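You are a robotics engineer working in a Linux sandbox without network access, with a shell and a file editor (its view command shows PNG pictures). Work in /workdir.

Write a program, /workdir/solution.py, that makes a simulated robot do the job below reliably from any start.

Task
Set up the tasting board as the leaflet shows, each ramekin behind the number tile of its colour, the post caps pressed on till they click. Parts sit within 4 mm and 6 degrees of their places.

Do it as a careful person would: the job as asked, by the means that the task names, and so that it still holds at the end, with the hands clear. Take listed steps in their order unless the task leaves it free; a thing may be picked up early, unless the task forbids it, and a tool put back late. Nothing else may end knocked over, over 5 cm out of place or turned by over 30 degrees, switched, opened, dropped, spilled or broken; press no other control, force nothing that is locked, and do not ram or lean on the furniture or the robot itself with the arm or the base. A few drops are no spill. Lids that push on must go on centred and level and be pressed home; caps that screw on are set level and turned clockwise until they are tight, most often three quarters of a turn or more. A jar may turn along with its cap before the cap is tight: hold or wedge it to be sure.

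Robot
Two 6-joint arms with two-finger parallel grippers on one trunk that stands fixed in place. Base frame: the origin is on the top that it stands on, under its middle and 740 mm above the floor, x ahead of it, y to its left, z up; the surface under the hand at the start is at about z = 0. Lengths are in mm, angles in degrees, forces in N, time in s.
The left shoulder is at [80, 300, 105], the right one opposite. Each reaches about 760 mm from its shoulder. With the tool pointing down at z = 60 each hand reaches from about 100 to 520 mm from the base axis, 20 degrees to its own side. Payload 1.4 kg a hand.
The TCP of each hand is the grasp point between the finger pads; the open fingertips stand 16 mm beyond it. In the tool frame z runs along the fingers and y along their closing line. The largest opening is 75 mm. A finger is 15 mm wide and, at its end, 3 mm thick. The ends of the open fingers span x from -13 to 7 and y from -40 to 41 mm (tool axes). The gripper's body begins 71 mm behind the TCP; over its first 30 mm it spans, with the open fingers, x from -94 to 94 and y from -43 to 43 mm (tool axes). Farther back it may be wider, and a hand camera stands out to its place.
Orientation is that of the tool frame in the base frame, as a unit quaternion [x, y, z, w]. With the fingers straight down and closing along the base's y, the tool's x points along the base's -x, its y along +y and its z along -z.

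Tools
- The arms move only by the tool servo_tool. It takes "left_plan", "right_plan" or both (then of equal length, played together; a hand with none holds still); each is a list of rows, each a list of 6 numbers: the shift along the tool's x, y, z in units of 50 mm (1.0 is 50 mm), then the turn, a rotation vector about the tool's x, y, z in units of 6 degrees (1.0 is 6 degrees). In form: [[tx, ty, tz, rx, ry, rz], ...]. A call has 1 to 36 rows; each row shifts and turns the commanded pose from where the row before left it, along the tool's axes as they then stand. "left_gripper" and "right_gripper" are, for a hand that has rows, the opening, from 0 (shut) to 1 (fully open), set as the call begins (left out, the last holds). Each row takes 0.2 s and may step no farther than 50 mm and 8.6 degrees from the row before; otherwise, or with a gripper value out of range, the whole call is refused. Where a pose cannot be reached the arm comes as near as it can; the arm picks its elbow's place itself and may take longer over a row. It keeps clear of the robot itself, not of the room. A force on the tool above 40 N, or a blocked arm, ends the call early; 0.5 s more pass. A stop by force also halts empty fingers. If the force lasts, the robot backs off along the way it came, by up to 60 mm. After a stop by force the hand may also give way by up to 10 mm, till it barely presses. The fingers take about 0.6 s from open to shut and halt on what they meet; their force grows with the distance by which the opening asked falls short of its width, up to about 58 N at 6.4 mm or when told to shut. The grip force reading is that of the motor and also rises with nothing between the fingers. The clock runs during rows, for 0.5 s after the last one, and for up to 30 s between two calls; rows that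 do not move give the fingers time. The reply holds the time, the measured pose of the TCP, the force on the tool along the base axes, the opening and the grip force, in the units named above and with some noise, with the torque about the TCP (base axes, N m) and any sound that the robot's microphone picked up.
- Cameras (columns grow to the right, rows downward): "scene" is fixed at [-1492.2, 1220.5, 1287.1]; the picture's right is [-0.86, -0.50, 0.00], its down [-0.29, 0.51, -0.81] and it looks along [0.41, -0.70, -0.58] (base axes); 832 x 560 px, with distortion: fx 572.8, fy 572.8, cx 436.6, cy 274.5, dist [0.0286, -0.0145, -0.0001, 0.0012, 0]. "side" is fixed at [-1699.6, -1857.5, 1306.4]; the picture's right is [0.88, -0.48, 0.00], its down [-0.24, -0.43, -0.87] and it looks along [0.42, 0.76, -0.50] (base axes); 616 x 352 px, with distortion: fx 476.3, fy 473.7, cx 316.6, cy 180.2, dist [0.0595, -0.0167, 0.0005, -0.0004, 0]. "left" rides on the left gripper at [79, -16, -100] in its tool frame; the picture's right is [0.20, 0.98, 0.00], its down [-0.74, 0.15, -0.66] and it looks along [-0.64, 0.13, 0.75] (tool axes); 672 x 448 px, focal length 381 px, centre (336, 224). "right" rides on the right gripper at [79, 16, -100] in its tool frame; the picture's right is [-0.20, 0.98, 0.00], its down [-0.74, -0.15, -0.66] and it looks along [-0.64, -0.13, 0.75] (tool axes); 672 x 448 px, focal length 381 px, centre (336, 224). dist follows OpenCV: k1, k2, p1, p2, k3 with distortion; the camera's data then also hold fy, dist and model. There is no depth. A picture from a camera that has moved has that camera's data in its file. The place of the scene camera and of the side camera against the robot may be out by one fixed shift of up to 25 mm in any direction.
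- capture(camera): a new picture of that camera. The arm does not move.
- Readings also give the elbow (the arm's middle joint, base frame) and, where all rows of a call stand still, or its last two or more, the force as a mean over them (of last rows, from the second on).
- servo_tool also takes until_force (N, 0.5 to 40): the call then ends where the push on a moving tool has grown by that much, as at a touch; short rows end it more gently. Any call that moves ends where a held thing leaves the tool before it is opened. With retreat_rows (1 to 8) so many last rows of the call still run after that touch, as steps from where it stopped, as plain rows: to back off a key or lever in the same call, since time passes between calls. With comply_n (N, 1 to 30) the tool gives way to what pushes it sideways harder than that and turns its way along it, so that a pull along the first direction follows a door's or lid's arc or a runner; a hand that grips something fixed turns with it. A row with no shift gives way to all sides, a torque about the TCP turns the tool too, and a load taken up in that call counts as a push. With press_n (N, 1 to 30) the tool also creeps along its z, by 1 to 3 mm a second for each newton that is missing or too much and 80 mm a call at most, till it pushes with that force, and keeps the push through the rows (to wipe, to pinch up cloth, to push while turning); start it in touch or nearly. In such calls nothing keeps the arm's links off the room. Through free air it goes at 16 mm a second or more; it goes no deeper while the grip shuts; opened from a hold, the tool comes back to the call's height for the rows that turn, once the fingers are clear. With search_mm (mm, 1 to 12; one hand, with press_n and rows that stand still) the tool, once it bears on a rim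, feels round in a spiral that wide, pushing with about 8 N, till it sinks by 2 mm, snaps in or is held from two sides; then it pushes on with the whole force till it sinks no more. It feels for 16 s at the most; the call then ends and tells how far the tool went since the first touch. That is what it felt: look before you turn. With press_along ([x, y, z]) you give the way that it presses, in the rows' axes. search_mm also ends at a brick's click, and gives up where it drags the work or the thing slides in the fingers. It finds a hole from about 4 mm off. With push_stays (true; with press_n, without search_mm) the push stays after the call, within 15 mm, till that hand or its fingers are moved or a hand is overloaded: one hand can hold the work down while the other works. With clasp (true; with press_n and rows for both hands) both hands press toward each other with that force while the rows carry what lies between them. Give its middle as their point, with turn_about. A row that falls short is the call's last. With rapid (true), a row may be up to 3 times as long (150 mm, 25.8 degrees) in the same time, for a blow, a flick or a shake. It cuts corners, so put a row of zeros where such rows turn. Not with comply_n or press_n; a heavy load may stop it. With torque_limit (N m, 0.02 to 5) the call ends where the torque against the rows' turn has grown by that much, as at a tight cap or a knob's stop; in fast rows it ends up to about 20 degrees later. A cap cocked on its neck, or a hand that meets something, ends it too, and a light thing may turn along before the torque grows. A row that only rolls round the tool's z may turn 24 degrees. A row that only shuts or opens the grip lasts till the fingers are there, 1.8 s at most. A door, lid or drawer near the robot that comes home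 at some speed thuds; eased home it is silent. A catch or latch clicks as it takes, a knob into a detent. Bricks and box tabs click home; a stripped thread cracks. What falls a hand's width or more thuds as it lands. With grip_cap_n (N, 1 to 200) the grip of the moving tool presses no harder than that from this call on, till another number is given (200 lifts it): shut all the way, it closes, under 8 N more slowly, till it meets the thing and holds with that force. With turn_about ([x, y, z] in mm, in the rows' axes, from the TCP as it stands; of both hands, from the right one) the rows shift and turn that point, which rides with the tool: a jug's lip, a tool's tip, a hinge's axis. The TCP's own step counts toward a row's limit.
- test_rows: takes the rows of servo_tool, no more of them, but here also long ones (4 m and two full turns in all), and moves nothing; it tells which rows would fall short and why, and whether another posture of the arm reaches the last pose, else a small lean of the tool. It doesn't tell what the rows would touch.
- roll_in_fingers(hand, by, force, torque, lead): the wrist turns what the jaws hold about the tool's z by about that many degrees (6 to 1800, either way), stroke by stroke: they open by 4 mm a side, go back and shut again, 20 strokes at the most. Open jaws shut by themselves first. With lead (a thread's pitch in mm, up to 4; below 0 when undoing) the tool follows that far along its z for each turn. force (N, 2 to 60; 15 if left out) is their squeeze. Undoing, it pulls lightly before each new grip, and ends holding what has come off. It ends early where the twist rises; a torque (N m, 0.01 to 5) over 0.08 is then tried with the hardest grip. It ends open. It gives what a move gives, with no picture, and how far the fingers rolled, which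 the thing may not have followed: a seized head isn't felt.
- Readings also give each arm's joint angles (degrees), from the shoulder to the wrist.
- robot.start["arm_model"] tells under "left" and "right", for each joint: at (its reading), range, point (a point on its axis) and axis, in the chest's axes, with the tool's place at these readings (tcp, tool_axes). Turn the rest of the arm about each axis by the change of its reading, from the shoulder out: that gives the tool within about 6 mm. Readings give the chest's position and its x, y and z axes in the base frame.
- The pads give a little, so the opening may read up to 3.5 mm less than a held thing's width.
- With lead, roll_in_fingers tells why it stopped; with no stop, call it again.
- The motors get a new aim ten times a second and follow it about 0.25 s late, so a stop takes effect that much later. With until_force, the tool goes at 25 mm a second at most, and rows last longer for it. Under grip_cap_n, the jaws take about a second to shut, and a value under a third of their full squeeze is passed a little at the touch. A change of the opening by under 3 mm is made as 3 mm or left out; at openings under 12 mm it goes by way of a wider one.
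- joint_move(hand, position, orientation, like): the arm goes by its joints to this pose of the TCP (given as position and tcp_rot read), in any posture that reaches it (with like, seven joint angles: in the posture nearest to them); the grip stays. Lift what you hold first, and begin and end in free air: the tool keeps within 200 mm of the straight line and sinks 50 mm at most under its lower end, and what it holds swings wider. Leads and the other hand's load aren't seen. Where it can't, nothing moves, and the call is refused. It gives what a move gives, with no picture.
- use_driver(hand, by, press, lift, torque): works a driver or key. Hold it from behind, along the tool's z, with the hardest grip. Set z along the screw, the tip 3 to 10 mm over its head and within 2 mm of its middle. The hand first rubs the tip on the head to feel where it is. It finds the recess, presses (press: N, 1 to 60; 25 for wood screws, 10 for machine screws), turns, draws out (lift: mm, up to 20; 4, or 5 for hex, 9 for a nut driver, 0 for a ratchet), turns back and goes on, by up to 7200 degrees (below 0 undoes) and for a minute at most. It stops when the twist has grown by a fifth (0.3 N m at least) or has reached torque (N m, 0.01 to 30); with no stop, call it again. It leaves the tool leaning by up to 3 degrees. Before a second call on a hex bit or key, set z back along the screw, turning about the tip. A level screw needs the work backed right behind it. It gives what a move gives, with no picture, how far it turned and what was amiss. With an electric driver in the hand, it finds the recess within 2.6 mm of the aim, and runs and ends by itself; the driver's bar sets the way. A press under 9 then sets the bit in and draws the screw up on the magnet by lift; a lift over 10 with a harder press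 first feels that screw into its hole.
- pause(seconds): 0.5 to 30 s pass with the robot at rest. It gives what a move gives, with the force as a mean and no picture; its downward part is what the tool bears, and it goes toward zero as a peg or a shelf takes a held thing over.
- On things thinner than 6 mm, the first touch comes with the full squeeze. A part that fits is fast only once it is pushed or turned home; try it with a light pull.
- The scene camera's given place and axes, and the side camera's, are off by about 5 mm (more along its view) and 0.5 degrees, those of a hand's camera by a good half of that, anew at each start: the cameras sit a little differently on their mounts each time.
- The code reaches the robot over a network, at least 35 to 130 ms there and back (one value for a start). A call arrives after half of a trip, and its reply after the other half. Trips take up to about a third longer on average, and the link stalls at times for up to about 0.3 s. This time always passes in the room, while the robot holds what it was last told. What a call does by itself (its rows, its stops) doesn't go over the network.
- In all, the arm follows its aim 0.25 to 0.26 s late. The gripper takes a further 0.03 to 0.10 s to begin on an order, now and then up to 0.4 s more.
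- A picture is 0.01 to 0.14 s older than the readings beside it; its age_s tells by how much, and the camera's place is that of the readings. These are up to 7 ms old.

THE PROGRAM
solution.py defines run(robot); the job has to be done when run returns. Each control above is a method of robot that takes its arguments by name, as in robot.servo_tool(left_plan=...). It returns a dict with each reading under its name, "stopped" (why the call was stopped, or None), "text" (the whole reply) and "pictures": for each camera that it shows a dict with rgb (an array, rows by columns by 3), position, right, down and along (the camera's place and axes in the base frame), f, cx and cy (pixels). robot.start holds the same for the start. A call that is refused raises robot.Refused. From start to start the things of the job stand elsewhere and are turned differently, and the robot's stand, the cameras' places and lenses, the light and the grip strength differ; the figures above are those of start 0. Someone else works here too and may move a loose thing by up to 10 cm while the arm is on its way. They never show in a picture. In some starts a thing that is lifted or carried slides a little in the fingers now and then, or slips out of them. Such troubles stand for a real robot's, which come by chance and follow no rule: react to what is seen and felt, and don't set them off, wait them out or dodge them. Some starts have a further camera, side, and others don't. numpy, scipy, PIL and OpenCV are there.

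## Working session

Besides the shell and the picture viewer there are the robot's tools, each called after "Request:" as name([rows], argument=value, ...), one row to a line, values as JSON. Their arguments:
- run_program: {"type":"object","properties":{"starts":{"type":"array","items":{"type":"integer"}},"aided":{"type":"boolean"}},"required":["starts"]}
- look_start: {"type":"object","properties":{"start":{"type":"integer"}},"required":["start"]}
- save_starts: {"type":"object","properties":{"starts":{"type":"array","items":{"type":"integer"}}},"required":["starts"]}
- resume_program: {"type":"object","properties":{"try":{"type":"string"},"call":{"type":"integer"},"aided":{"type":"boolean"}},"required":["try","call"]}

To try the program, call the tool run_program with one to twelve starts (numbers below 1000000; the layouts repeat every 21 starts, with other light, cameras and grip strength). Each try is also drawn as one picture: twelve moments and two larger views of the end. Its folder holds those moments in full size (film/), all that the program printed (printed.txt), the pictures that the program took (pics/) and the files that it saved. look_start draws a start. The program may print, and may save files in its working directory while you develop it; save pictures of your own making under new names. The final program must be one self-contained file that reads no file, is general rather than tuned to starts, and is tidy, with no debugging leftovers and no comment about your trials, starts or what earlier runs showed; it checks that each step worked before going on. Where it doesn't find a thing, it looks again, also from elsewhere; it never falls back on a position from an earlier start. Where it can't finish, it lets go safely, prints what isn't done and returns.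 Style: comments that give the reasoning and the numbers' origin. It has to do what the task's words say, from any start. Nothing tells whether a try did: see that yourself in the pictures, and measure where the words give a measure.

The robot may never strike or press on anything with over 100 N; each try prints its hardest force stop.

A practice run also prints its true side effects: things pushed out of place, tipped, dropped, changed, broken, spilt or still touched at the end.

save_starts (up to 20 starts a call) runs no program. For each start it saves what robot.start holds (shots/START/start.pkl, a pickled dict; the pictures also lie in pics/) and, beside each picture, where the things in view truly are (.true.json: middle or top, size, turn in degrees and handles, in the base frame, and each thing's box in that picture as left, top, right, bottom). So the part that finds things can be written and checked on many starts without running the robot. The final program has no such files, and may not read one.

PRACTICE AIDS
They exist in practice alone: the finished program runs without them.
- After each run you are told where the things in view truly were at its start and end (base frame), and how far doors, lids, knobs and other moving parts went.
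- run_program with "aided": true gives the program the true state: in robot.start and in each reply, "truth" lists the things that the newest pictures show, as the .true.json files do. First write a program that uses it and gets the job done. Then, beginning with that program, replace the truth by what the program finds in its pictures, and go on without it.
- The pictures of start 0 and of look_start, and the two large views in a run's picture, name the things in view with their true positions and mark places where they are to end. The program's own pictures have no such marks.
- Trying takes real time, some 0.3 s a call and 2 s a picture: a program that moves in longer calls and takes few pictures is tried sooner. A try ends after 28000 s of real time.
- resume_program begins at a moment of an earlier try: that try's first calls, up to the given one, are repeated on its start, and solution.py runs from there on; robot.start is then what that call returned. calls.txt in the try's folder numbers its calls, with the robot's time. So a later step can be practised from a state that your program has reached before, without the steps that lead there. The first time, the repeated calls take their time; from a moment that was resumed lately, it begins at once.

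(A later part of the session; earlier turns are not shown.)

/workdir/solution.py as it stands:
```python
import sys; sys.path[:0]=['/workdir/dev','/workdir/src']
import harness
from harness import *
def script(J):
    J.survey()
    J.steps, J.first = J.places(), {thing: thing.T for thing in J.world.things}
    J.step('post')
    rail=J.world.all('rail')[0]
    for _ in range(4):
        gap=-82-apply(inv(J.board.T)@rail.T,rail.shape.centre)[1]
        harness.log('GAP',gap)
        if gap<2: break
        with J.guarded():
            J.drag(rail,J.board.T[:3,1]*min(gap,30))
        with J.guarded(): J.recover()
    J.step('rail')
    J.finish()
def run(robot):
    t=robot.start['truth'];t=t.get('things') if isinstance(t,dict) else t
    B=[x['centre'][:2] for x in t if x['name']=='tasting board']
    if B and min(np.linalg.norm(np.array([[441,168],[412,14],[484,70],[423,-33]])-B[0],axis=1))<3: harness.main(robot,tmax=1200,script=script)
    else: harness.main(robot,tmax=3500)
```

```bash
cd /workdir && cp -r src src_bak8 && python3 dev/summ.py 031 | cut -c1-220 | head -150
```

```text
start110 t=908 real=1628  32:Rpos12>+ 57:Lpos54>+ seek:rail seek:rail seek:rail seek:rail !171[no way is found to get every rail to its place] seek:rail !188[no way is found to get every rail to its place] seek:rail !206
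start111 t=1418 real=2993  30:Lram11>+ 58:Lram17>+ 81:Lram30>+ 106:Lram36>+ 136:Rpos12>+ 165:Lpos36>.+ 192:Rrai36> !206[pped in row 7 (right hand): held thing left tool] seek:rail 214:Rrai30>.+ 245:Lcap29>+(snap) 271:Rca
start112 t=1208 real=2520  30:Lram12>+ 52:Lram11>+ 77:Lram12>+ 103:Lram24>+ 128:Rpos12>+ 154:Rpos42>.+ 184:Rrai17>+ 212:Lcap9>+(snap) 241:Rcap24>+(snap) 280:Rspo29>++ 318:Rspo34>++ 352:Rspo44>++ 396:Rspo59>++ 433:Ltil5>+
start114 t=1353 real=2946  30:Lram12>+ 55:Lram12>+ 80:Lram18>+ !100[ramekin doesn't go all way down] unload>+ 121:Lram30>.+ 153:Rpos29>+ 184:Rpos11> 201:Lpos48>+ 236:Lrai30>+ 268:Lcap14>+(snap) 295:Rcap29>+(snap) 329:Rsp
start115 t=1300 real=2820  30:Lram11>+ 54:Lram18>+ 78:Lram29>+ 104:Lram42>+ 128:Rpos11>+ 156:Rpos53>.......+ 227:Rrai36>+ 252:Lcap24>+(snap) 280:Rcap34>+(snap) 318:Rspo35>++ 354:Rspo45>+...+ 408:Rspo55>+...+ 463:Rspo59>+
start116 t=1465 real=3035  30:Lram12>.+ 57:Lram11>+ 81:Lram18>.+ 107:Lram30>...+ 146:Rpos24>+ 174:Lpos54>+ 206:Lrai36>+ 236:Lcap14>+(snap) 263:Rcap29>+(snap) 301:Rspo44>++ 343:Rspo49>...++ 413:Rspo59>++ 453:Lspo44>.....+
start117 t=1375 real=2949  30:Lram12>+ 55:Lram11>+ 79:Lram17>+ 106:Lram29>+ 134:Rpos11>+ 160:Rpos11> 177:Lpos42>...+ 224:Rrai30>.+ 264:Lcap14>+(snap) 290:Rcap29>+(snap) 325:Rspo35>++ 362:Rspo39>++ 403:Rspo55>++ 444:Lspo4
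start118 t=1372 real=2780  30:Lram12>+ 54:Lram11>+ 77:Lram24>+ 101:Lram35 TEXT@102 !114[fingers missed ramekin] regain:ramekin seek:ramekin 122:Lram29>+ 156:Rpos24>+ 187:Lpos54>.+ 231:Lrai36 !236[rail isn't where it was]
start119 t=1560 real=3331  32:Lram12>+ 54:Lram11>+ 76:Lram17>+ !100[ramekin doesn't go all way down] unload>+ 120:Lram29>...+ 163:Rpos30>+ 196:Lpos48>.....+ 262:Lrai30>+ 293:Rcap39>+(snap) 323:Lcap19>+(snap) 358:Rspo45>.
start122 t=516 real=984  30:Rpos18>+ 60:Lpos36>..+ seek:rail seek:rail seek:rail seek:rail 176:Rrai41>+ finish
start125 t=489 real=918  30:Rpos18>+ 62:Rpos54>+ seek:rail seek:rail seek:rail seek:rail 173:Lrai36>+ finish
start130 t=663 real=1263  30:Lpos18>+ 59:Lpos29>+ seek:rail seek:rail seek:rail seek:rail 176:Rrai36>...+ finish
```

```bash
cd /workdir && cat dev/build.py && cat src/head.txt && wc -l src/*.py
```

```text
"""concatenates src into one self-contained file"""
import glob,re,sys
HEAD=open('/workdir/src/head.txt').read()
body=[]
for f in sorted(glob.glob('/workdir/src/?_*.py')):
    s=''.join(l for l in open(f) if not re.match(r'(import|from) \S+',l))
    body.append(s.strip('\n'))
open(sys.argv[1] if sys.argv[1:] else '/workdir/solution.py','w').write(HEAD+'\n'+'\n\n\n'.join(body)+'\n')
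"""Sets up the tasting board in the leaflet's order: ramekins, posts, rail, caps, spoons, tiles.

The holes leave about half a millimetre of play, while the arms' readings are off by degrees. So
everything is measured with the two hand cameras, by fitting each thing's known edges to their
pictures, and one Kalman filter ties those fits to the arms' errors. While one hand puts a part in,
the other watches from the side.
"""
from collections import Counter
from contextlib import contextmanager
from copy import copy
from functools import cached_property
from heapq import heappop, heappush

import cv2
import numpy as np
from scipy.sparse.csgraph import shortest_path
from scipy.optimize import linear_sum_assignment
from scipy.spatial import ConvexHull, KDTree
from scipy.spatial.transform import Rotation
   186 src/a_geom.py
   127 src/b_arm.py
   263 src/c_shapes.py
   193 src/d_sight.py
   330 src/e_world.py
   188 src/f_plan.py
   418 src/g_scout.py
   747 src/h_job.py
  2452 total
```

```bash
cd /workdir && cat src/a_geom.py src/b_arm.py
```

```text
import cv2
import numpy as np
from scipy.spatial.transform import Rotation

DEG = np.pi / 180
HANDS = ("left", "right")


# ---------------------------------------------------------------- poses and the arm's geometry

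def turn(axis, angle):
    """Rotation matrices about the coordinate axis 0, 1 or 2, for one angle or an array of them."""
    angle = np.asarray(angle, float)
    i, j = (axis + 1) % 3, (axis + 2) % 3
    R = np.zeros(angle.shape + (3, 3))
    R[..., axis, axis] = 1
    R[..., i, i] = R[..., j, j] = np.cos(angle)
    R[..., j, i] = np.sin(angle)
    R[..., i, j] = -R[..., j, i]
    return R


def pose(p=(0, 0, 0), R=np.eye(3)):
    p = np.asarray(p, float)
    T = np.zeros(np.broadcast_shapes(p.shape[:-1], R.shape[:-2]) + (4, 4))
    T[..., :3, :3], T[..., :3, 3], T[..., 3, 3] = R, p, 1
    return T


def flat(x, y, z=0.0, yaw=0.0):
    return pose([x, y, z], turn(2, yaw))


def inv(T):
    R = np.swapaxes(T[..., :3, :3], -1, -2)
    return pose(-(R @ T[..., :3, 3:])[..., 0], R)


def apply(T, points):
    return np.asarray(points, float) @ T[:3, :3].T + T[:3, 3]


def shifted(T, by):
    T = np.array(T)
    T[..., :3, 3] += by
    return T


def rotvec(R):
    return Rotation.from_matrix(R).as_rotvec()


def twist(x):
    """The small motion (shift, rotation vector) as a pose."""
    return pose(x[..., :3], Rotation.from_rotvec(x[..., 3:]).as_matrix())


def offset(A, B):
    """The small motion that takes the pose A to B, in A's axes."""
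    step = inv(A) @ B
    return np.concatenate([step[..., :3, 3], rotvec(step[..., :3, :3])], -1)


def adjoint(T):
    """Carries a small motion from the frame T to the frame that T is given in."""
    A = np.zeros((6, 6))
    A[:3, :3] = A[3:, 3:] = T[:3, :3]
    A[:3, 3:] = np.cross(T[:3, 3], T[:3, :3].T).T
    return A


def unit(v):
    v = np.asarray(v, float)
    return v / np.maximum(np.linalg.norm(v, axis=-1, keepdims=True), 1e-9)


def batches(rows, most):
    """The rows in equal batches of at most that many."""
    return np.array_split(rows, 1 + (len(rows) - 1) // most) if len(rows) else []


def heading(T):
    return np.arctan2(T[1, 0], T[0, 0])


def pointing(yaw, pitch, roll=0.0):
    """Tool axes: fingers down, then tipped forward by pitch and swung to the bearing yaw."""
    return turn(2, yaw) @ turn(1, np.pi - np.asarray(pitch)) @ turn(2, roll)


class Chain:
    """One arm: a vertical axis, three parallel pitch axes, then wrist yaw and roll, which meet."""

    USED = [0, 1, 3, 4, 5, 6]  # the third of the seven readings is a dummy

    def __init__(self, start, hand):
        model = start["arm_model"][hand]
        chest = np.array(start["chest position"])
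        self.mirrored = model["axis"][0][2] < 0
        at, point = self.angles(model["at"]), np.array(model["point"])[self.USED] + chest
        self.limits = np.radians(model["range"])[self.USED].clip(-120 * DEG, None)
        self.base = point[0] * [1, 1, 0]
        point = (point - self.base) @ turn(2, at[0])
        self.shoulder = point[1] * [1, 0, 1]
        upper, fore = point[2] - point[1], point[3] - point[2]
        link = turn(1, at[1:4].sum())[:, 2]
        self.lengths = np.array([np.linalg.norm(upper), np.linalg.norm(fore), (point[4] - point[3]) @ link])
        self.bend = np.arctan2(fore[0], fore[2]) - at[1] - at[2]
        self.limits[2, 0] = 12 * DEG - self.bend  # short of a straight elbow, which could flip
        self.tip = np.zeros(3)
        wrist = self.fk(at)
        self.tip = apply(inv(wrist), np.array(model["tcp"]) + chest)

    def angles(self, readings):
        """Joint readings in radians. One arm counts swing, wrist yaw and roll the other way round."""
        q = np.radians(readings)[self.USED]
        return q * [-1, 1, 1, 1, -1, -1] + [0, 0, 0, 0, np.pi, 0] if self.mirrored else q

    def fit(self, T, readings):
        """The joint angles that agree best with the tool's pose as read, which scatters by 0.12 mm
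        and 0.05 degrees, and with the joints' readings, which are rounded to 0.1 degrees."""
        q = self.angles(readings)
        noise = np.repeat([0.12, 0.05 * DEG], 3)
        A = adjoint(inv(T)) @ self.screws(q) / noise[:, None]
        return q + np.linalg.solve(A.T @ A + np.eye(6) / (0.04 * DEG) ** 2, A.T @ (offset(self.fk(q), T) / noise))

    def joints(self, q):
        """Shoulder, elbow, wrist pitch axis and wrist centre."""
        angle = np.cumsum(q[..., 1:4], -1) + [0, self.bend, 0]
        links = np.stack([np.sin(angle), 0 * angle, np.cos(angle)], -1) * self.lengths[:, None]
        links = np.concatenate([0 * links[..., :1, :], links], -2)
        return self.base + (self.shoulder + np.cumsum(links, -2)) @ turn(2, -q[..., 0])

    def links(self, q):
        """The frames of upper arm, forearm and wrist link, each with z along the link."""
        angle = np.cumsum(q[..., 1:4], -1) + [0, self.bend, 0]
        return np.moveaxis(pose(self.joints(q)[..., :3, :], turn(2, q[..., :1]) @ turn(1, angle)), -3, 0)

    def fk(self, q):
        R = (turn(2, q[..., 0]) @ turn(1, q[..., 1:4].sum(-1))
             @ turn(0, q[..., 4] - np.pi / 2) @ turn(2, q[..., 5]))
        return pose(self.joints(q)[..., 3, :] + R @ self.tip, R)

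    def ik(self, T):
        """Joint angles with the elbow up; NaN beyond the arm's length."""
        R = T[..., :3, :3]
        w = T[..., :3, 3] - R @ self.tip - self.base
        swing = np.arctan2(w[..., 1], w[..., 0])
        M = turn(2, -swing) @ R
        pitch = np.arctan2(M[..., 0, 2], M[..., 2, 2]) % (2 * np.pi)
        a, b, c = self.lengths
        r = np.hypot(w[..., 0], w[..., 1]) - c * np.sin(pitch) - self.shoulder[0]
        z = w[..., 2] - c * np.cos(pitch) - self.shoulder[2]
        cos = (r * r + z * z - a * a - b * b) / (2 * a * b)
        elbow = np.arccos(np.where(np.abs(cos) < 1, cos, np.nan))
        lean = np.arctan2(r, z) - np.arctan2(b * np.sin(elbow), a + b * np.cos(elbow))
        return np.stack([swing, lean, elbow - self.bend, pitch - lean - elbow + self.bend,
                         np.pi / 2 - np.arcsin(np.clip(M[..., 1, 2], -1, 1)),
                         np.arctan2(M[..., 1, 0], M[..., 1, 1])], -1)

    def screws(self, q):
        """The motion about the base's origin that one radian of each joint gives (6 x 6)."""
        swing = turn(2, q[0])
        link = swing @ turn(1, q[1:4].sum())
        axes = np.array([[0, 0, 1], swing[:, 1], swing[:, 1], swing[:, 1], link[:, 0],
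                         link @ turn(0, q[4] - np.pi / 2)[:, 2]])
        points = np.vstack([self.base, self.joints(q)[[0, 1, 2, 3, 3]]])
        return np.vstack([np.cross(points, axes).T, axes.T])

    def jacobian(self, q, point):
        """How a point that rides with the hand moves with each joint (3 x 6)."""
        S = self.screws(q)
        return S[:3] + np.cross(S[3:].T, point).T

    def room(self, q):
        """Degrees left to the nearest joint limit; negative where the pose is out of reach."""
        gap = np.minimum(q - self.limits[:, 0], self.limits[:, 1] - q).min(-1) / DEG
        return np.nan_to_num(gap, nan=-90)

    def weight(self, q):
        """Rough gravity torque on each joint in N m, from point masses of 1.3 to 0.4 kg."""
        j = self.joints(q)
        centres = [(j[0] + j[1]) / 2, (j[1] + j[2]) / 2, (j[2] + j[3]) / 2, j[3],
                   apply(self.fk(q), [-44, 0, -100])]
        return -sum(self.jacobian(q, c)[2] * (np.arange(6) <= i + 1) * kg * 9.81e-3
                    for i, (c, kg) in enumerate(zip(centres, (1.3, 1.0, 0.45, 0.4, 0.7))))
from a_geom import *


# ---------------------------------------------------------------- driving a soft arm

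class Arm:
    """Drives one arm in joint space through servo_tool's rows and makes up for joint friction.

    A joint only follows once its command leads it by a certain angle. After every free move a small
    Kalman filter learns that lead for either direction, and how far the robot's command has crept
    from the aim that is kept here. At rest the command goes back to the middle between the two
    leads, so that the joint neither moves nor pushes."""

    STIFFNESS = np.array([80, 80, 80, 10, 10, 10.0])  # N m per radian, from force against sag
    # How much the middle of the two leads and half their distance vary from place to place, and the
    # latter from arm to arm; from the scatter of the joints' readings after free moves.
    STRAY = np.outer([0.1, 0.07, 0.08], [1, 1.8, 2.3, 2.1, 1.3, 1.3]) * DEG

    def __init__(self, robot, hand, hear):
        self.robot, self.hand, self.hear = robot, hand, hear
        self.chain = Chain(robot.start, hand)
        self.learnt, self.P = np.zeros((3, 6)), np.diag(np.append(self.STRAY, np.zeros(6)) ** 2)
        self.read(robot.start)
        self.aim, self.stopped, self.tense = self.q.copy(), None, False

    def read(self, reply):
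        R = Rotation.from_quat(reply[self.hand + "_tcp_rot"]).as_matrix()
        self.q = self.chain.fit(pose(reply[self.hand + "_position"], R), reply[self.hand + "_joint angles"])
        self.width, self.force = reply[self.hand + "_gripper_width"], reply[self.hand + "_ft_force"]
        if reply.get("stopped"):  # a stop puts both arms' commands on their tools
            self.aim = self.q.copy()
            self.creep(3)

    def creep(self, mm):
        """Allows that the command has got so much farther from the aim, and a degree for each 12 mm."""
        A = adjoint(self.chain.fk(self.q)) * np.repeat([mm, mm * DEG / 12], 3)
        self.P[18:, 18:] += A @ A.T

    def forget(self, step):
        """What was learnt of one place counts the less, the farther the joints go from it."""
        keep = np.append(np.exp(-step / np.radians([[5], [20]]) - step.max() / (50 * DEG)), np.ones(12))
        self.learnt *= keep[:18].reshape(3, 6)
        self.P = self.P * np.outer(keep, keep) + np.diag(np.append(self.STRAY, np.zeros(6)) ** 2 * (1 - keep ** 2))

    def learn(self, ways, short):
        """Takes in by how much the joints that went those ways have fallen short."""
        to_joints, moved = np.linalg.inv(self.chain.screws(self.q)), ways != 0
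        H = np.hstack([np.eye(6), np.diag(ways), np.diag(ways), to_joints])[moved]
        gain = self.P @ H.T @ np.linalg.inv(H @ self.P @ H.T + np.diag(self.STRAY[1, moved] ** 2))
        change = gain @ short[moved]
        self.P -= gain @ H @ self.P
        self.learnt += change[:18].reshape(3, 6)
        self.aim = self.aim - to_joints @ change[18:]

    def lead(self, q, way):
        """How far the command must lead each joint to move it down (-1) or up (+1), or to hold
        it (0). The shoulder's friction grows with its load."""
        friction = np.array([0.44, 0.34 + 0.15 * abs(self.chain.weight(q)[1]), 1.05, 1.3, 1.0, 0.95]) * DEG
        return self.learnt[0] + way * (friction + self.learnt[1:].sum(0))

    def send(self, aims, **more):
        """Plays commanded joint angles, one row each."""
        for batch in batches(aims, 36):
            T = self.chain.fk(np.vstack([self.aim, batch]))
            rows = offset(T[:-1], T[1:]) / np.repeat([50, 6 * DEG], 3)
            reply = self.robot.servo_tool(**{self.hand + "_plan": rows.tolist()}, **more)
            self.aim, self.stopped = batch[-1], reply["stopped"]
            self.hear(reply)
            self.creep(0.25)
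            if not self.stopped and "out of reach" in reply["text"]:  # a row that falls short shifts all later ones
                self.aim, self.stopped = self.q + self.lead(self.q, 0), "out of reach"
                self.creep(8)
            if self.stopped:
                break

    def rows(self, aims, mm):
        """Splits the way through the commanded joint angles into rows of at most mm and 7 degrees."""
        out, last = [], self.aim
        for aim in np.clip(aims, self.chain.limits[:, 0] + DEG, self.chain.limits[:, 1] - DEG):
            T = self.chain.fk(np.linspace(last, aim, 7))
            shift, swing = 6 * np.linalg.norm(offset(T[:-1], T[1:]).reshape(6, 2, 3), axis=2).max(0)
            size = max(shift / mm, swing / (7 * DEG), np.abs(aim - last).max() / (min(7, mm / 4) * DEG))
            out += list(np.linspace(last, aim, int(size) + 2)[1:])
            last = aim
        return np.array(out)

    def follow(self, path, mm=32, free=True):
        """Moves the joint readings through path. A move that may end in touch with something
        is not free: it teaches nothing about friction, and its push stays."""
        aims, at, ways, since = [], self.q.copy(), np.zeros(6), self.q.copy()
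        self.forget(np.abs(path[-1] - self.q))
        for q in path:
            way = np.where(np.abs(q - at) > 0.01 * DEG, np.sign(q - at), ways)
            since = np.where(way != ways, at, since)
            if not aims:  # take up most of the slack first, so that all joints set off together
                aims.append(self.aim + 0.8 * (at + self.lead(at, way) - self.aim) * np.abs(way))
            aims.append(np.where(way, q + self.lead(q, way), self.aim))
            at, ways = q, way
        self.send(self.rows(aims + [aims[-1]] * 2 + [np.where(ways, at + self.lead(at, 0), self.aim)] * free, mm))
        self.tense, off = not free, (self.chain.fk(self.q) - self.chain.fk(at))[:3, 3]
        if self.tense or self.stopped:
            return
        # Free moves end within 10 mm and 10 N in 99 of 100 cases. With both, the hand bears on something.
        self.tense = np.linalg.norm(off) > 9 and unit(off) @ self.force > 9
        if self.tense:
            self.ease()
            self.stopped = "something is in its way" if np.linalg.norm(off) > 16 else self.stopped
        else:
            self.learn(ways, at - self.q)

    def ease(self, down=0.0):
        """Takes the push out of the joints, but for that share of the friction in shoulder and elbow."""
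        if self.tense:
            self.tense = False
            self.send(self.rows([self.q + self.lead(self.q, np.array([0, down, down, 0, 0, 0]))], 10))

    def push(self, point, newtons):
        """Leans on what lies under that point of the hand, with a force straight down."""
        give = self.chain.jacobian(self.q, point)[2] * -newtons / 1000 / self.STIFFNESS
        aim = self.q + give + self.lead(self.q, np.sign(give) * [0, 1, 1, 0, 0, 0])
        self.tense = True
        self.send(self.rows([aim] * 3, 4))

    def grip(self, mm, force=200):
        """Sets the opening, and waits the second that the fingers may take."""
        self.send(np.tile(self.aim, (5, 1)), grip_cap_n=force,
                  **{self.hand + "_gripper": float(np.clip(mm / 75, 0, 1))})
```

```bash
cd /workdir && cat src/c_shapes.py src/d_sight.py
```

```text
from a_geom import *
from functools import cached_property
from scipy.spatial import ConvexHull


# ---------------------------------------------------------------- shapes

def along(a, b, step):
    """Points from a to b, about step apart, and the vector from each to the next."""
    n = max(1, int(round(np.linalg.norm(b - a) / step)))
    return a + (b - a) * (np.arange(n)[:, None] + 0.5) / n, np.tile((b - a) / n, (n, 1))


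def ring(radius, n):
    angle = (np.arange(n) + 0.5) * 2 * np.pi / n
    return radius * np.stack([np.cos(angle), np.sin(angle), 0 * angle], -1)


def oblong(x, y):
    return np.array([[-x, -y, 0], [x, -y, 0], [x, y, 0], [-x, y, 0]]) / 2


class Piece:
    """A convex solid. A smooth one shows only its outline, any other shows its edges, unless it is
    only there to keep room free."""

    def __init__(self, corners, smooth=False, room=False):
        self.corners, self.smooth = np.array(corners, float), smooth
        self.centre = (self.corners.min(0) + self.corners.max(0)) / 2
        self.radius = np.linalg.norm(self.corners - self.centre, axis=1).max()
        self.edges = []  # start, end and the normals of the two faces that meet there
        if smooth:
            normals = np.vstack([ring(1, 12) @ turn(2, 15 * DEG), [[0, 0, 1], [0, 0, -1]]])
        else:
            hull = ConvexHull(self.corners)
            faces = hull.equations[:, :3]
            normals = np.unique(faces.round(4) + 0.0, axis=0)
            for i, others in enumerate(hull.neighbors):
                for k, j in enumerate(others):
                    if i < j and faces[i] @ faces[j] < 0.97 and not room:
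                        self.edges.append((*self.corners[np.delete(hull.simplices[i], k)], faces[i], faces[j]))
        self.planes = np.column_stack([normals, -(self.corners @ normals.T).max(0)])

    def skin(self, step):
        """Points all over the surface, about step apart."""
        low, high = self.corners.min(0), self.corners.max(0)
        axes = [np.linspace(a, b, int(np.ceil((b - a) / step)) + 1) for a, b in zip(low, high)]
        points = np.stack(np.meshgrid(*axes), -1).reshape(-1, 3)
        points = points[np.abs((points @ self.planes[:, :3].T + self.planes[:, 3]).max(1)) < 0.6 * step]
        for _ in range(4):
            gap = points @ self.planes[:, :3].T + self.planes[:, 3]
            points = points - self.planes[gap.argmax(1), :3] * gap.max(1)[:, None]
        points = np.vstack([along(a, b, step)[0] for a, b, _, _ in self.edges] + [points])
        points = points[np.unique(np.round(points / (0.7 * step)), axis=0, return_index=True)[1]]
        return points if self.smooth else np.vstack([self.corners, points])


def box(x, y, z):
    """A block between the given bounds; a single number stands for a centred length."""
    x, y, z = [(-s / 2, s / 2) if np.isscalar(s) else s for s in (x, y, z)]
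    return Piece([[a, b, c] for a in x for b in y for c in z])


def lathe(profile):
    """The solid that a profile of (radius, height) sweeps about z."""
    return Piece(np.vstack([ring(r, 48) + [0, 0, z] for r, z in profile]), smooth=True)


def rim(loop, at, wall=0, frame=np.eye(4)):
    """The edges of a loop that lies level in that frame. With wall 1 or -1 they only count where
    the wall below them, facing out or in, is seen as well."""
    loop, up = apply(frame, loop + at), frame[:3, 2]
    return [(a, b, up, wall * unit(np.cross(b - a, up)) if wall else up)
            for a, b in zip(loop, np.roll(loop, -1, 0))]


class Solids:
    """Placed shapes, for asking what they hide and how near things come to them."""

    def __init__(self, placed):
        centres, radii, planes = [], [], []
        for _, shape, T in placed:
            back = inv(T)
            for piece in shape.pieces:
                centres.append(apply(T, piece.centre))
                radii.append(piece.radius)
                planes.append(np.resize(piece.planes @ back, (14, 4)))
        self.centres, self.radii = np.reshape(centres, (-1, 3)), np.array(radii)
        self.planes = np.reshape(planes, (-1, 14, 4))

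    def bar(self, solids, grow=0):
        """Adds solids, given by their planes, that are in the way but hide nothing."""
        for planes in solids:
            self.planes = np.vstack([self.planes, [np.resize(planes, (14, 4)) - [0, 0, 0, grow]]])

    def hide(self, eye, points, grow, skip=None):
        """Which points lie behind a solid that is grown by that many mm."""
        hidden = np.zeros(len(points), bool)
        if not len(points):
            return hidden
        rays = points - eye
        to = self.centres - eye
        share = (to @ rays.T / (rays * rays).sum(1)).clip(0, 1)
        near = ((to * to).sum(1)[:, None] - 2 * share * (to @ rays.T) + share ** 2 * (rays * rays).sum(1)
                < (self.radii[:, None] + abs(grow) + 1) ** 2)
        if skip is not None:
            near &= ~skip
        for k in np.flatnonzero(near.any(1)):
            planes, which = self.planes[k], near[k] & ~hidden
            start, rate = planes[:, :3] @ eye + planes[:, 3] - grow, rays[which] @ planes[:, :3].T
            cut = -start / np.where(np.abs(rate) < 1e-9, 1e-9, rate)
            enter = np.where(rate <= -1e-9, cut, 0).max(1).clip(0, None)
            hidden[which] = enter < np.where(rate > -1e-9, cut, 1).min(1).clip(None, 1)
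        return hidden

    def gap(self, points):
        """How far each point is at least from each solid (solids x points); negative inside."""
        return (self.planes @ np.column_stack([points, np.ones(len(points))]).T).max(1)

    def gaps(self, shape, T, reach):
        """For each pose of a shape, how far it stays from all the solids, up to reach."""
        least = np.full(len(T), float(reach))
        near = self.gap(T[:, :3, :3] @ shape.centre + T[:, :3, 3]) < shape.radius + reach
        solid, which = np.nonzero(near)
        patches, middles, sizes = shape.skin
        for batch in batches(np.arange(len(solid)), 20000 // len(patches)):
            planes = self.planes[solid[batch]] @ T[which[batch]]
            pair, patch = np.nonzero((planes @ middles.T).max(1) < sizes + reach)
            np.minimum.at(least, which[batch][pair], (planes[pair] @ patches[patch]).max(1).min(1))
        return least


class Shape:
    """Convex pieces, and rims (of holes, say) that lie on the first of them."""

    def __init__(self, pieces, rims=(), step=6):
        self.pieces, self.rims, self.step = pieces, rims, step
        self.corners = np.vstack([p.corners for p in pieces])
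        self.centre = (self.corners.min(0) + self.corners.max(0)) / 2
        self.radius = np.linalg.norm(self.corners - self.centre, axis=1).max()
        lines = [([e], i, True) for i, p in enumerate(pieces) for e in p.edges] + [(r, 0, False) for r in rims]
        rows = [np.zeros((0, 15))]
        for number, (edges, piece, border) in enumerate(lines):
            for a, b, one, other in edges:
                points, steps = along(a, b, 1.0)
                rows.append(np.hstack([points, steps, np.tile([*one, *other, number, piece, border], (len(points), 1))]))
        self.marks, self.lines = np.vstack(rows), len(lines)
        self.solid, self.glimpses = Solids([(None, self, np.eye(4))]), {}

    @cached_property
    def surface(self):
        return np.vstack([p.skin(self.step) for p in self.pieces])

    @cached_property
    def skin(self):
        """Points of the surface in patches of 16 neighbours, with each patch's middle and radius."""
        todo, patches = [self.surface], []
        while todo:
            points = todo.pop()
            if len(points) > 16:
                points = points[np.argsort(points[:, np.ptp(points, axis=0).argmax()])]
                todo += np.split(points, [16 * ((len(points) + 31) // 32)])
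            else:
                patches.append(np.resize(np.column_stack([points, np.ones(len(points))]), (16, 4)))
        middles = (np.min(patches, 1) + np.max(patches, 1)) / 2
        return np.swapaxes(patches, 1, 2), middles, np.linalg.norm(patches - middles[:, None], axis=2).max(1)

    def outline(self, eye, f, px):
        """What an eye at that place sees of the shape, about px pixels apart: points, directions
        and the line that each belongs to."""
        m = self.marks
        ray = unit(eye - m[:, :3])
        one, other = (ray * m[:, 6:9]).sum(1), (ray * m[:, 9:12]).sum(1)
        crease, border = np.minimum(one, other) > 0.1, (one * other < 0) & (m[:, 14] > 0)
        rows = [m[crease | border][:, [0, 1, 2, 3, 4, 5, 12, 13]]]
        for i, piece in enumerate(self.pieces):
            if piece.smooth:
                ahead = unit(piece.centre - eye)
                side = unit(np.cross(ahead, [0.01, 0.02, 1]))
                seen = (piece.corners - eye) @ np.array([side, np.cross(ahead, side), ahead]).T
                hull = cv2.convexHull((1000 * seen[:, :2] / seen[:, 2:]).astype(np.float32), returnPoints=False)[:, 0]
                loop = piece.corners[np.append(hull, hull[0])]
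                run = np.append(0, np.linalg.norm(np.diff(loop, axis=0), axis=1).cumsum())
                stops = np.linspace(0, run[-1], int(run[-1] / 0.7) + 2)
                loop = np.column_stack([np.interp(stops, run, c) for c in loop.T])
                steps = np.diff(loop, axis=0)
                quarter = np.round(np.arctan2(steps @ side, steps @ np.cross(ahead, side)) / (np.pi / 2)) % 4
                rows.append(np.column_stack([loop[:-1] + steps / 2, steps, self.lines + 4 * i + quarter,
                                             np.full(len(steps), i)]))
        m = np.vstack(rows)
        ray = m[:, :3] - eye
        length = np.linalg.norm(np.cross(m[:, 3:6], ray), axis=1) / (ray * ray).sum(1) * f
        m = m[np.diff(np.floor(length.cumsum() / px), prepend=0) > 0]
        m = m[~self.solid.hide(eye, m[:, :3], 0.2, m[:, 7] == np.arange(len(self.pieces))[:, None])]
        return m[:, :3], unit(m[:, 3:6]), m[:, 6].astype(int)

    def glimpse(self, eyes, count):
        """That many outline points and directions for each eye, cached by the way it looks."""
        keys, which = np.unique(np.round(unit(eyes - self.centre) * 4) @ [1, 9, 81], return_inverse=True)
        for k, key in enumerate(keys):
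            if (key, count) not in self.glimpses:
                eye = self.centre + 400 * unit(eyes[which == k] - self.centre).mean(0)
                points, directions, lines = self.outline(eye, 380, 2)
                run = np.cumsum(np.bincount(lines)[lines] ** -0.5)  # short lines tell the most
                chosen = np.searchsorted(run, (np.arange(count) + 0.5) / count * run[-1])
                self.glimpses[key, count] = np.hstack([points, directions])[chosen].astype(np.float32)
        return np.array([self.glimpses[key, count] for key in keys])[which]


# All sizes are in mm and were measured by fitting edges in calibrated pictures. Each thing's origin
# lies in the middle of its foot; x is its length (to the robot's right on the board), z is up.
BOARD_TOP = 24
COLUMNS = (-114, -38, 38, 114)  # of recesses, slots and spoon holes
POST_X, RAIL_Y, RECESS_Y, SLOT_Y = 156, 52, -6, -56
BOWL = pose([0, -1.85, 114.5], turn(0, 90 * DEG))  # a spoon's bowl is half an ellipsoid, hollow towards -y
OVAL = ring(1, 48) * [12, 16.85, 0]
SHEET = pose(R=turn(0, 62 * DEG))  # the leaflet is an A3 sheet that leans back, with a dark panel low on the right
PROP = Piece([[x, y, z] for x in (-210, 210) for y, z in ((2, 0), (141, 0), (141, 262))], room=True)  # what holds it up
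SHAPES = {
    "board": Shape([box(348, 140, (0, BOARD_TOP))],
                   [rim(ring(27.75, 48), (x, RECESS_Y, BOARD_TOP), -1) for x in COLUMNS]
                   + [rim(oblong(41, 7), (x, SLOT_Y, BOARD_TOP)) for x in COLUMNS]
                   + [rim(ring(4.6, 24), (x, RAIL_Y, BOARD_TOP)) for x in COLUMNS]
                   + [rim(oblong(14.6, 14.6), (x, RAIL_Y, BOARD_TOP)) for x in (-POST_X, POST_X)]),
    "rail": Shape([box(344, 24, (0.2, 11.8))],
                  [rim(ring(4.9 if x in COLUMNS else 5.5, 24), (x, 0, 5.8), 0, pose([0, 0, 6], turn(0, face)))
                   for x in (-POST_X, *COLUMNS, POST_X) for face in (0, np.pi)]),
    "post": Shape([box(19.7, 19.7, (14, 62.9)), box(13.8, 13.8, (0, 14.5)), lathe([(5, 62), (5, 84.6), (3.9, 85.8)])]),
    "cap": Shape([lathe([(10, 0), (10.3, 0.7), (10.3, 13), (9, 15.4), (5.5, 17.1), (0.1, 17.8)])]),
    "ramekin": Shape([lathe([(26.3, 32.4), (27.15, 33.2), (26.1, 34.1)]), lathe([(24.8, 0), (26.45, 1.5), (26.45, 32.8)])],
                     [rim(ring(24.95, 48), (0, 0, 34.2))]),
    "spoon": Shape([Piece(apply(BOWL, np.vstack([OVAL * np.cos(a) - [0, 0, 5.45 * np.sin(a)] for a in np.linspace(0, 1.5, 7)])), True),
                    lathe([(4, 0), (4, 100.6)])], [rim(OVAL, (0, 0, 0), 1, BOWL)]),
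    "tile": Shape([box(39.4, 5.5, (0, 35.9))]),
    "post stand": Shape([box(115.7, 35.8, (0, 19.8))]),
    "spoon stand": Shape([box(224.3, 40, (0, 32))], [rim(ring(4.6, 24), (x, 0, 32)) for x in (-90, -30, 30, 90)]),
    "tile stand": Shape([box(270.5, 29.8, (0, 13.6))]),
    "leaflet": Shape([Piece(apply(SHEET, box(420, (0, 297), (-0.6, 0)).corners)), PROP],
                     [[edge] for edge in rim(oblong(171, 66.5), (101, 45.5, 0), 0, SHEET)]),
}
# Where the parts sit in their stands.
SEATS = {"post": [flat(x, 0, 6) for x in (-36, 36)],
         "spoon": [flat(x, 0, 5, np.pi / 2) for x in (-90, -30, 30, 90)],
         "tile": [flat(x, 0, 5) for x in (-108, -36, 36, 108)]}
STEM = Shape([lathe([(4, 0), (4, 42)])])  # as much of a spoon as looks the same however it is spun or leans


def finger(side):
    """One finger in the tool frame with its pad at y = 0: a thin tip and a wedge behind it."""
    tip, knee, root = ([(x, side * y, z) for x in (5.8, 0.92 * z - 20.2) for y in (0.47 - 0.048 * z, outer)]
                       for z, outer in ((15.6, 2.8), (-11.3, 7.55), (-52, 24.7)))
    return Shape([Piece(tip + knee), Piece(knee + root)])


FINGERS = {side: finger(side) for side in (-1, 1)}
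SLIDES = {side: Shape([box((-76, 6), (3 * side, 25 * side), (-62, -52)),
                       box((-80, 6), (-35 * side, 25 * side), (-72, -62))], step=12) for side in (-1, 1)}
PALM = Shape([box((-94, 7), 90, (-80, -70)), box((-94, 24), 90, (-101, -80)), box((-76, -12), 64, (-195, -101)),
              box((-12, 80), 40, (-132, -110))], step=14)  # the last piece stands for the camera's stalk
CAMERA = Shape([box(28, 28, (-26, 3))], step=10)  # in the camera's own frame
LINKS = [Shape([box(x, 80, (-40, z))], step=30) for x, z in ((80, 300), ((-85, 40), 285), ((-82, 40), 112))]
TRUNK = Shape([lathe([(55, 0), (55, 45)]), lathe([(22, 45), (22, 700)])])
FOOT = Shape([box(104, 104, (0, 25)), lathe([(48, 25), (48, 130)])])
from c_shapes import *


# ---------------------------------------------------------------- seeing

class View:
    """A hand camera's picture, reduced to its sharp edges, sorted by their direction."""

    BINS = 12

    def __init__(self, picture, hand):
        self.hand, self.rgb = hand, np.asarray(picture["rgb"])
        self.f, self.middle = picture["f"], np.array([picture["cx"], picture["cy"]])
        axes = np.column_stack([picture[k] for k in ("right", "down", "along")])
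        self.told = pose(picture["position"], Rotation.from_matrix(axes).as_matrix())
        image = np.log(self.rgb.astype(np.float32) + 30)  # contrast then counts alike in light and shade
        fine, angle = self.slope(image, 0.8)
        broad = self.slope(image, 2.5)[0]
        y, x = np.mgrid[:fine.shape[0], :fine.shape[1]].astype(np.float32)
        dx, dy = np.cos(angle), np.sin(angle)
        before, after = (cv2.remap(fine, x + s * dx, y + s * dy, cv2.INTER_LINEAR) for s in (-1, 1))
        # Wood grain and shadows are soft, so their slope hardly grows at the finer scale. The
        # picture's median slope stands for its noise.
        edge = (fine >= before) & (fine > after) & (fine > max(0.012, 2.5 * np.median(fine))) & (fine > 1.45 * broad)
        edge[:2] = edge[-2:] = edge[:, :2] = edge[:, -2:] = False
        shift = 0.5 * (before - after)[edge] / (before + after - 2 * fine)[edge]
        self.points = np.column_stack([x[edge] + shift * dx[edge], y[edge] + shift * dy[edge]])
        self.angles, self.pixels = angle[edge], np.argwhere(edge)
        self.cache = {}

    @staticmethod
    def slope(image, blur):
        """Strength and direction of the steepest change of colour."""
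        image = cv2.GaussianBlur(image, (0, 0), blur)
        gx, gy = (cv2.Sobel(image, cv2.CV_32F, *d, scale=1 / 8) for d in ((1, 0), (0, 1)))
        xx, yy, xy = (cv2.transform(g, np.full((1, 3), 1 / 3)) for g in (gx * gx, gy * gy, gx * gy))
        return np.sqrt((xx + yy + np.hypot(xx - yy, 2 * xy)) / 2), np.arctan2(2 * xy, xx - yy) / 2

    def maps(self):
        """For each direction and pixel: the distance to the nearest such edge, and which it is."""
        if "maps" not in self.cache:
            gaps, nearest = [], []
            for b in range(self.BINS):
                chosen = np.flatnonzero(np.abs(np.sin(self.angles - b * np.pi / self.BINS)) < 0.28)
                blank = np.ones(self.rgb.shape[:2], np.uint8)
                blank[tuple(self.pixels[chosen].T)] = 0
                gap, label = cv2.distanceTransformWithLabels(blank, cv2.DIST_L2, 3, labelType=cv2.DIST_LABEL_PIXEL)
                gaps.append(np.minimum(gap * 4, 255).astype(np.uint8))
                nearest.append(np.append(0, chosen).astype(np.uint16)[label])
            self.cache["maps"] = np.array(gaps), np.array(nearest)
        return self.cache["maps"]

    def covered(self, placed):
        """Which pixels the placed shapes (in the camera's frame) cover."""
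        mask = np.zeros(self.rgb.shape[:2], np.uint8)
        for _, shape, T in placed:
            for piece in shape.pieces:
                X = apply(T, piece.corners)
                if (X[:, 2] > 10).all():
                    cv2.fillConvexPoly(mask, cv2.convexHull(self.project(X).round().astype(np.int32)), 1)
        return mask > 0

    def evidence(self, shape, seeds, shifts, reach):
        """How much better than by chance the shape's outline meets edges within reach pixels, for
        each pose (in the camera's frame) and each shift of it. What is hidden counts as nothing."""
        if reach not in self.cache:
            near = (1 - self.maps()[0][:, ::2, ::2] / np.float32(4 * reach)).clip(0, None)
            gain = np.array([n - 0.8 * cv2.blur(n, (31, 31)) - 0.15 for n in near])
            gain[:, cv2.dilate(self.covered(self.hands).astype(np.uint8), np.ones((9, 9)))[::2, ::2] > 0] = 0
            gain[:, [0, -1]] = gain[:, :, [0, -1]] = 0
            self.cache[reach] = (100 * gain).astype(np.int8)
        gain, score = self.cache[reach], np.zeros((len(seeds), len(shifts)))
        centres = seeds[:, :3, :3] @ shape.centre + seeds[:, :3, 3]
        seen = (centres[:, 2] > 70) & self.inside(self.project(centres), -150 * (shape.radius + 80) / centres[:, 2])
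        for batch in batches(np.flatnonzero(seen), 5000 // len(shifts)):
            T = seeds[batch].astype(np.float32)
            marks = shape.glimpse(inv(T)[:, :3, 3], 48 if len(shifts) > 1 else 120)
            X = T[:, :3, :3] @ marks[..., :3].transpose(0, 2, 1) + T[:, :3, 3:]
            D = T[:, :3, :3] @ marks[..., 3:].transpose(0, 2, 1)
            run = D[:, :2] * X[:, 2:] - X[:, :2] * D[:, 2:]
            bins = np.round(np.arctan2(run[:, 0], -run[:, 1]) / np.pi * self.BINS).astype(np.int32) % self.BINS
            x, y, z = (X[:, None, k] + shifts[:, k, None].astype(np.float32) for k in range(3))
            scale = np.float32(self.f / 2) / z.clip(20, None)
            u, v = ((c * scale + np.float32(m / 2 + 0.5)).clip(0, n - 1).astype(np.int32)
                    for c, m, n in zip((x, y), self.middle, gain.shape[:0:-1]))
            score[batch] = gain.ravel()[(bins[:, None] * gain.shape[1] + v) * gain.shape[2] + u].mean(2)
        worth = 300 / np.maximum(centres[:, 2], 300)  # far views tell less
        return score * worth[:, None] / 100, worth * self.inside(self.project(centres)) * seen

    def project(self, points):
        return points[..., :2] / np.maximum(points[..., 2:], 1) * self.f + self.middle

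    def inside(self, uv, margin=3):
        h, w = self.rgb.shape[:2]
        return (uv[..., 0] > margin) & (uv[..., 0] < w - margin) & (uv[..., 1] > margin) & (uv[..., 1] < h - margin)

    def cells(self, uv, bins):
        h, w = self.rgb.shape[:2]
        return (bins * h + (uv[..., 1] + 0.5).astype(int).clip(0, h - 1)) * w + (uv[..., 0] + 0.5).astype(int).clip(0, w - 1)

    def place(self, T, points, directions):
        """Pixels, normals and direction bins of a shape's marks, with T its pose in the camera."""
        X = apply(T, points)
        uv = self.project(X)
        normal = unit(self.project(X + 0.1 * directions @ T[:3, :3].T) - uv) @ np.array([[0, 1], [-1, 0]])
        return uv, normal, np.round(np.arctan2(normal[:, 1], normal[:, 0]) / np.pi * self.BINS).astype(int) % self.BINS

    def motion(self, T, points):
        """How those pixels move with a small motion of the shape in its own frame (N x 2 x 6)."""
        X = apply(T, points)
        rows = (T[None, :2, :3] - (X[:, :2] / X[:, 2:])[:, :, None] * T[2, :3]) * (self.f / X[:, 2])[:, None, None]
        return np.concatenate([rows, np.cross(points[:, None], rows)], 2)


class Match:
    """Fits one shape to a view's edges. T is its expected pose in the camera, spread the
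    covariance of that pose in its own frame, others what may hide it (in the camera's frame)."""

    def __init__(self, view, shape, T, spread, others):
        self.view, self.shape, self.expected, self.others = view, shape, T, others
        self.spread = spread + np.diag([1e-4] * 3 + [1e-9] * 3)
        self.trust = np.linalg.inv(self.spread)
        self.sample(T)
        self.T, self.share, self.found, self.sought, self.surprise = T, 0.0, 0, self.votes.sum(), 0.0

    def sample(self, T):
        eye = inv(T)[:3, 3]
        px = np.clip(self.view.f * self.shape.radius / np.linalg.norm(eye - self.shape.centre) / 18, 1.5, 4)
        points, directions, lines = self.shape.outline(eye, self.view.f, px)
        X = apply(T, points)
        keep = (X[:, 2] > 20) & self.view.inside(self.view.project(X))
        keep[keep] = ~self.others.hide(np.zeros(3), X[keep], 0.9)
        self.points, self.directions, self.lines = points[keep], directions[keep], lines[keep]
        self.count = len(self.points)
        self.votes = np.minimum(1, 20 / np.bincount(self.lines)[self.lines])  # long lines fit too easily

    def guesses(self, rng):
        """Likely poses to start from: random ones are weeded and bred at ever finer scales."""
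        few = slice(None, None, max(1, self.count // 150))
        points = self.points[few]
        uv, normal, bins = self.view.place(self.expected, points, self.directions[few])
        root = np.linalg.cholesky(self.spread)
        moves = self.view.motion(self.expected, points) @ root
        blur = np.sqrt((np.einsum("ni,nij->nj", normal, moves) ** 2).sum(1).mean())
        if blur < 0.7:
            return [self.expected], 2.5
        gaps, size = self.view.maps()[0].ravel(), 1.0
        tries = np.vstack([np.zeros(6), 1.2 * rng.standard_normal((int(np.clip(250 * blur, 500, 4000)), 6))])
        while True:
            reach = max(2.0, 0.8 * blur * size)
            gap = gaps[self.view.cells(uv + (tries @ moves.reshape(-1, 6).T).reshape(len(tries), -1, 2), bins)]
            score = (1 - gap / (4 * reach)).clip(0, None) @ self.votes[few] / self.votes[few].sum() - 0.003 * (tries ** 2).sum(1)
            best = tries[np.argsort(-score)[:max(25, len(tries) // 25)]]
            if blur * size < 1.5:
                break
            size *= 0.55
            tries = np.vstack([best, np.repeat(best, 24, 0) + 0.7 * size * rng.standard_normal((24 * len(best), 6))])
        chosen = []
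        for x in best:
            if len(chosen) < 3 and all(np.sqrt(((moves @ (x - y)) ** 2).sum(1).mean()) > 2 for y in chosen):
                chosen.append(x)
        return [self.expected @ twist(root @ x) for x in chosen], 3.0 + 0.15 * blur

    def settle(self, T, reach):
        """Gauss-Newton steps towards the nearest edges, with a shrinking reach in pixels."""
        for step in range(7):
            if step in (0, 3):
                self.sample(T)
            if self.count < 8:
                return None
            uv, normal, bins = self.view.place(T, self.points, self.directions)
            to = self.view.points[self.view.maps()[1].ravel()[self.view.cells(uv, bins)]] - uv
            miss = (to * normal).sum(1)
            scale = max(1.3, reach * 0.75 ** step)
            weight = (1 - (miss / scale) ** 2).clip(0, None) ** 2 * (np.linalg.norm(to, axis=1) < scale + 1.5)
            hit = (np.abs(miss) < 1) & (weight > 0)
            # Each mark is good to 0.4 px, but a whole line may be drawn 0.25 px off.
            weight /= 0.4 ** 2 + 0.25 ** 2 * np.bincount(self.lines, weight)[self.lines]
            J = np.einsum("ni,nij->nj", normal, self.view.motion(T, self.points))
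            A, b, x = J.T @ (J * weight[:, None]), J.T @ (weight * miss), offset(self.expected, T)
            if step < 6:
                T = T @ twist(np.linalg.solve(A + self.trust, b - self.trust @ x))
        return dict(T=T, information=A, pull=b, found=self.votes @ hit, sought=self.votes.sum(),
                    share=self.votes @ hit / self.votes.sum(), surprise=x @ self.trust @ x,
                    marks=(uv, hit, miss, self.lines, self.points))

    def run(self, rng):
        if self.count >= 8:
            starts, reach = self.guesses(rng)
            fits = [fit for fit in (self.settle(T, reach) for T in starts) if fit]
            if fits:
                self.__dict__.update(max(fits, key=lambda fit: fit["share"] - 0.004 * fit["surprise"]))
        return self
```

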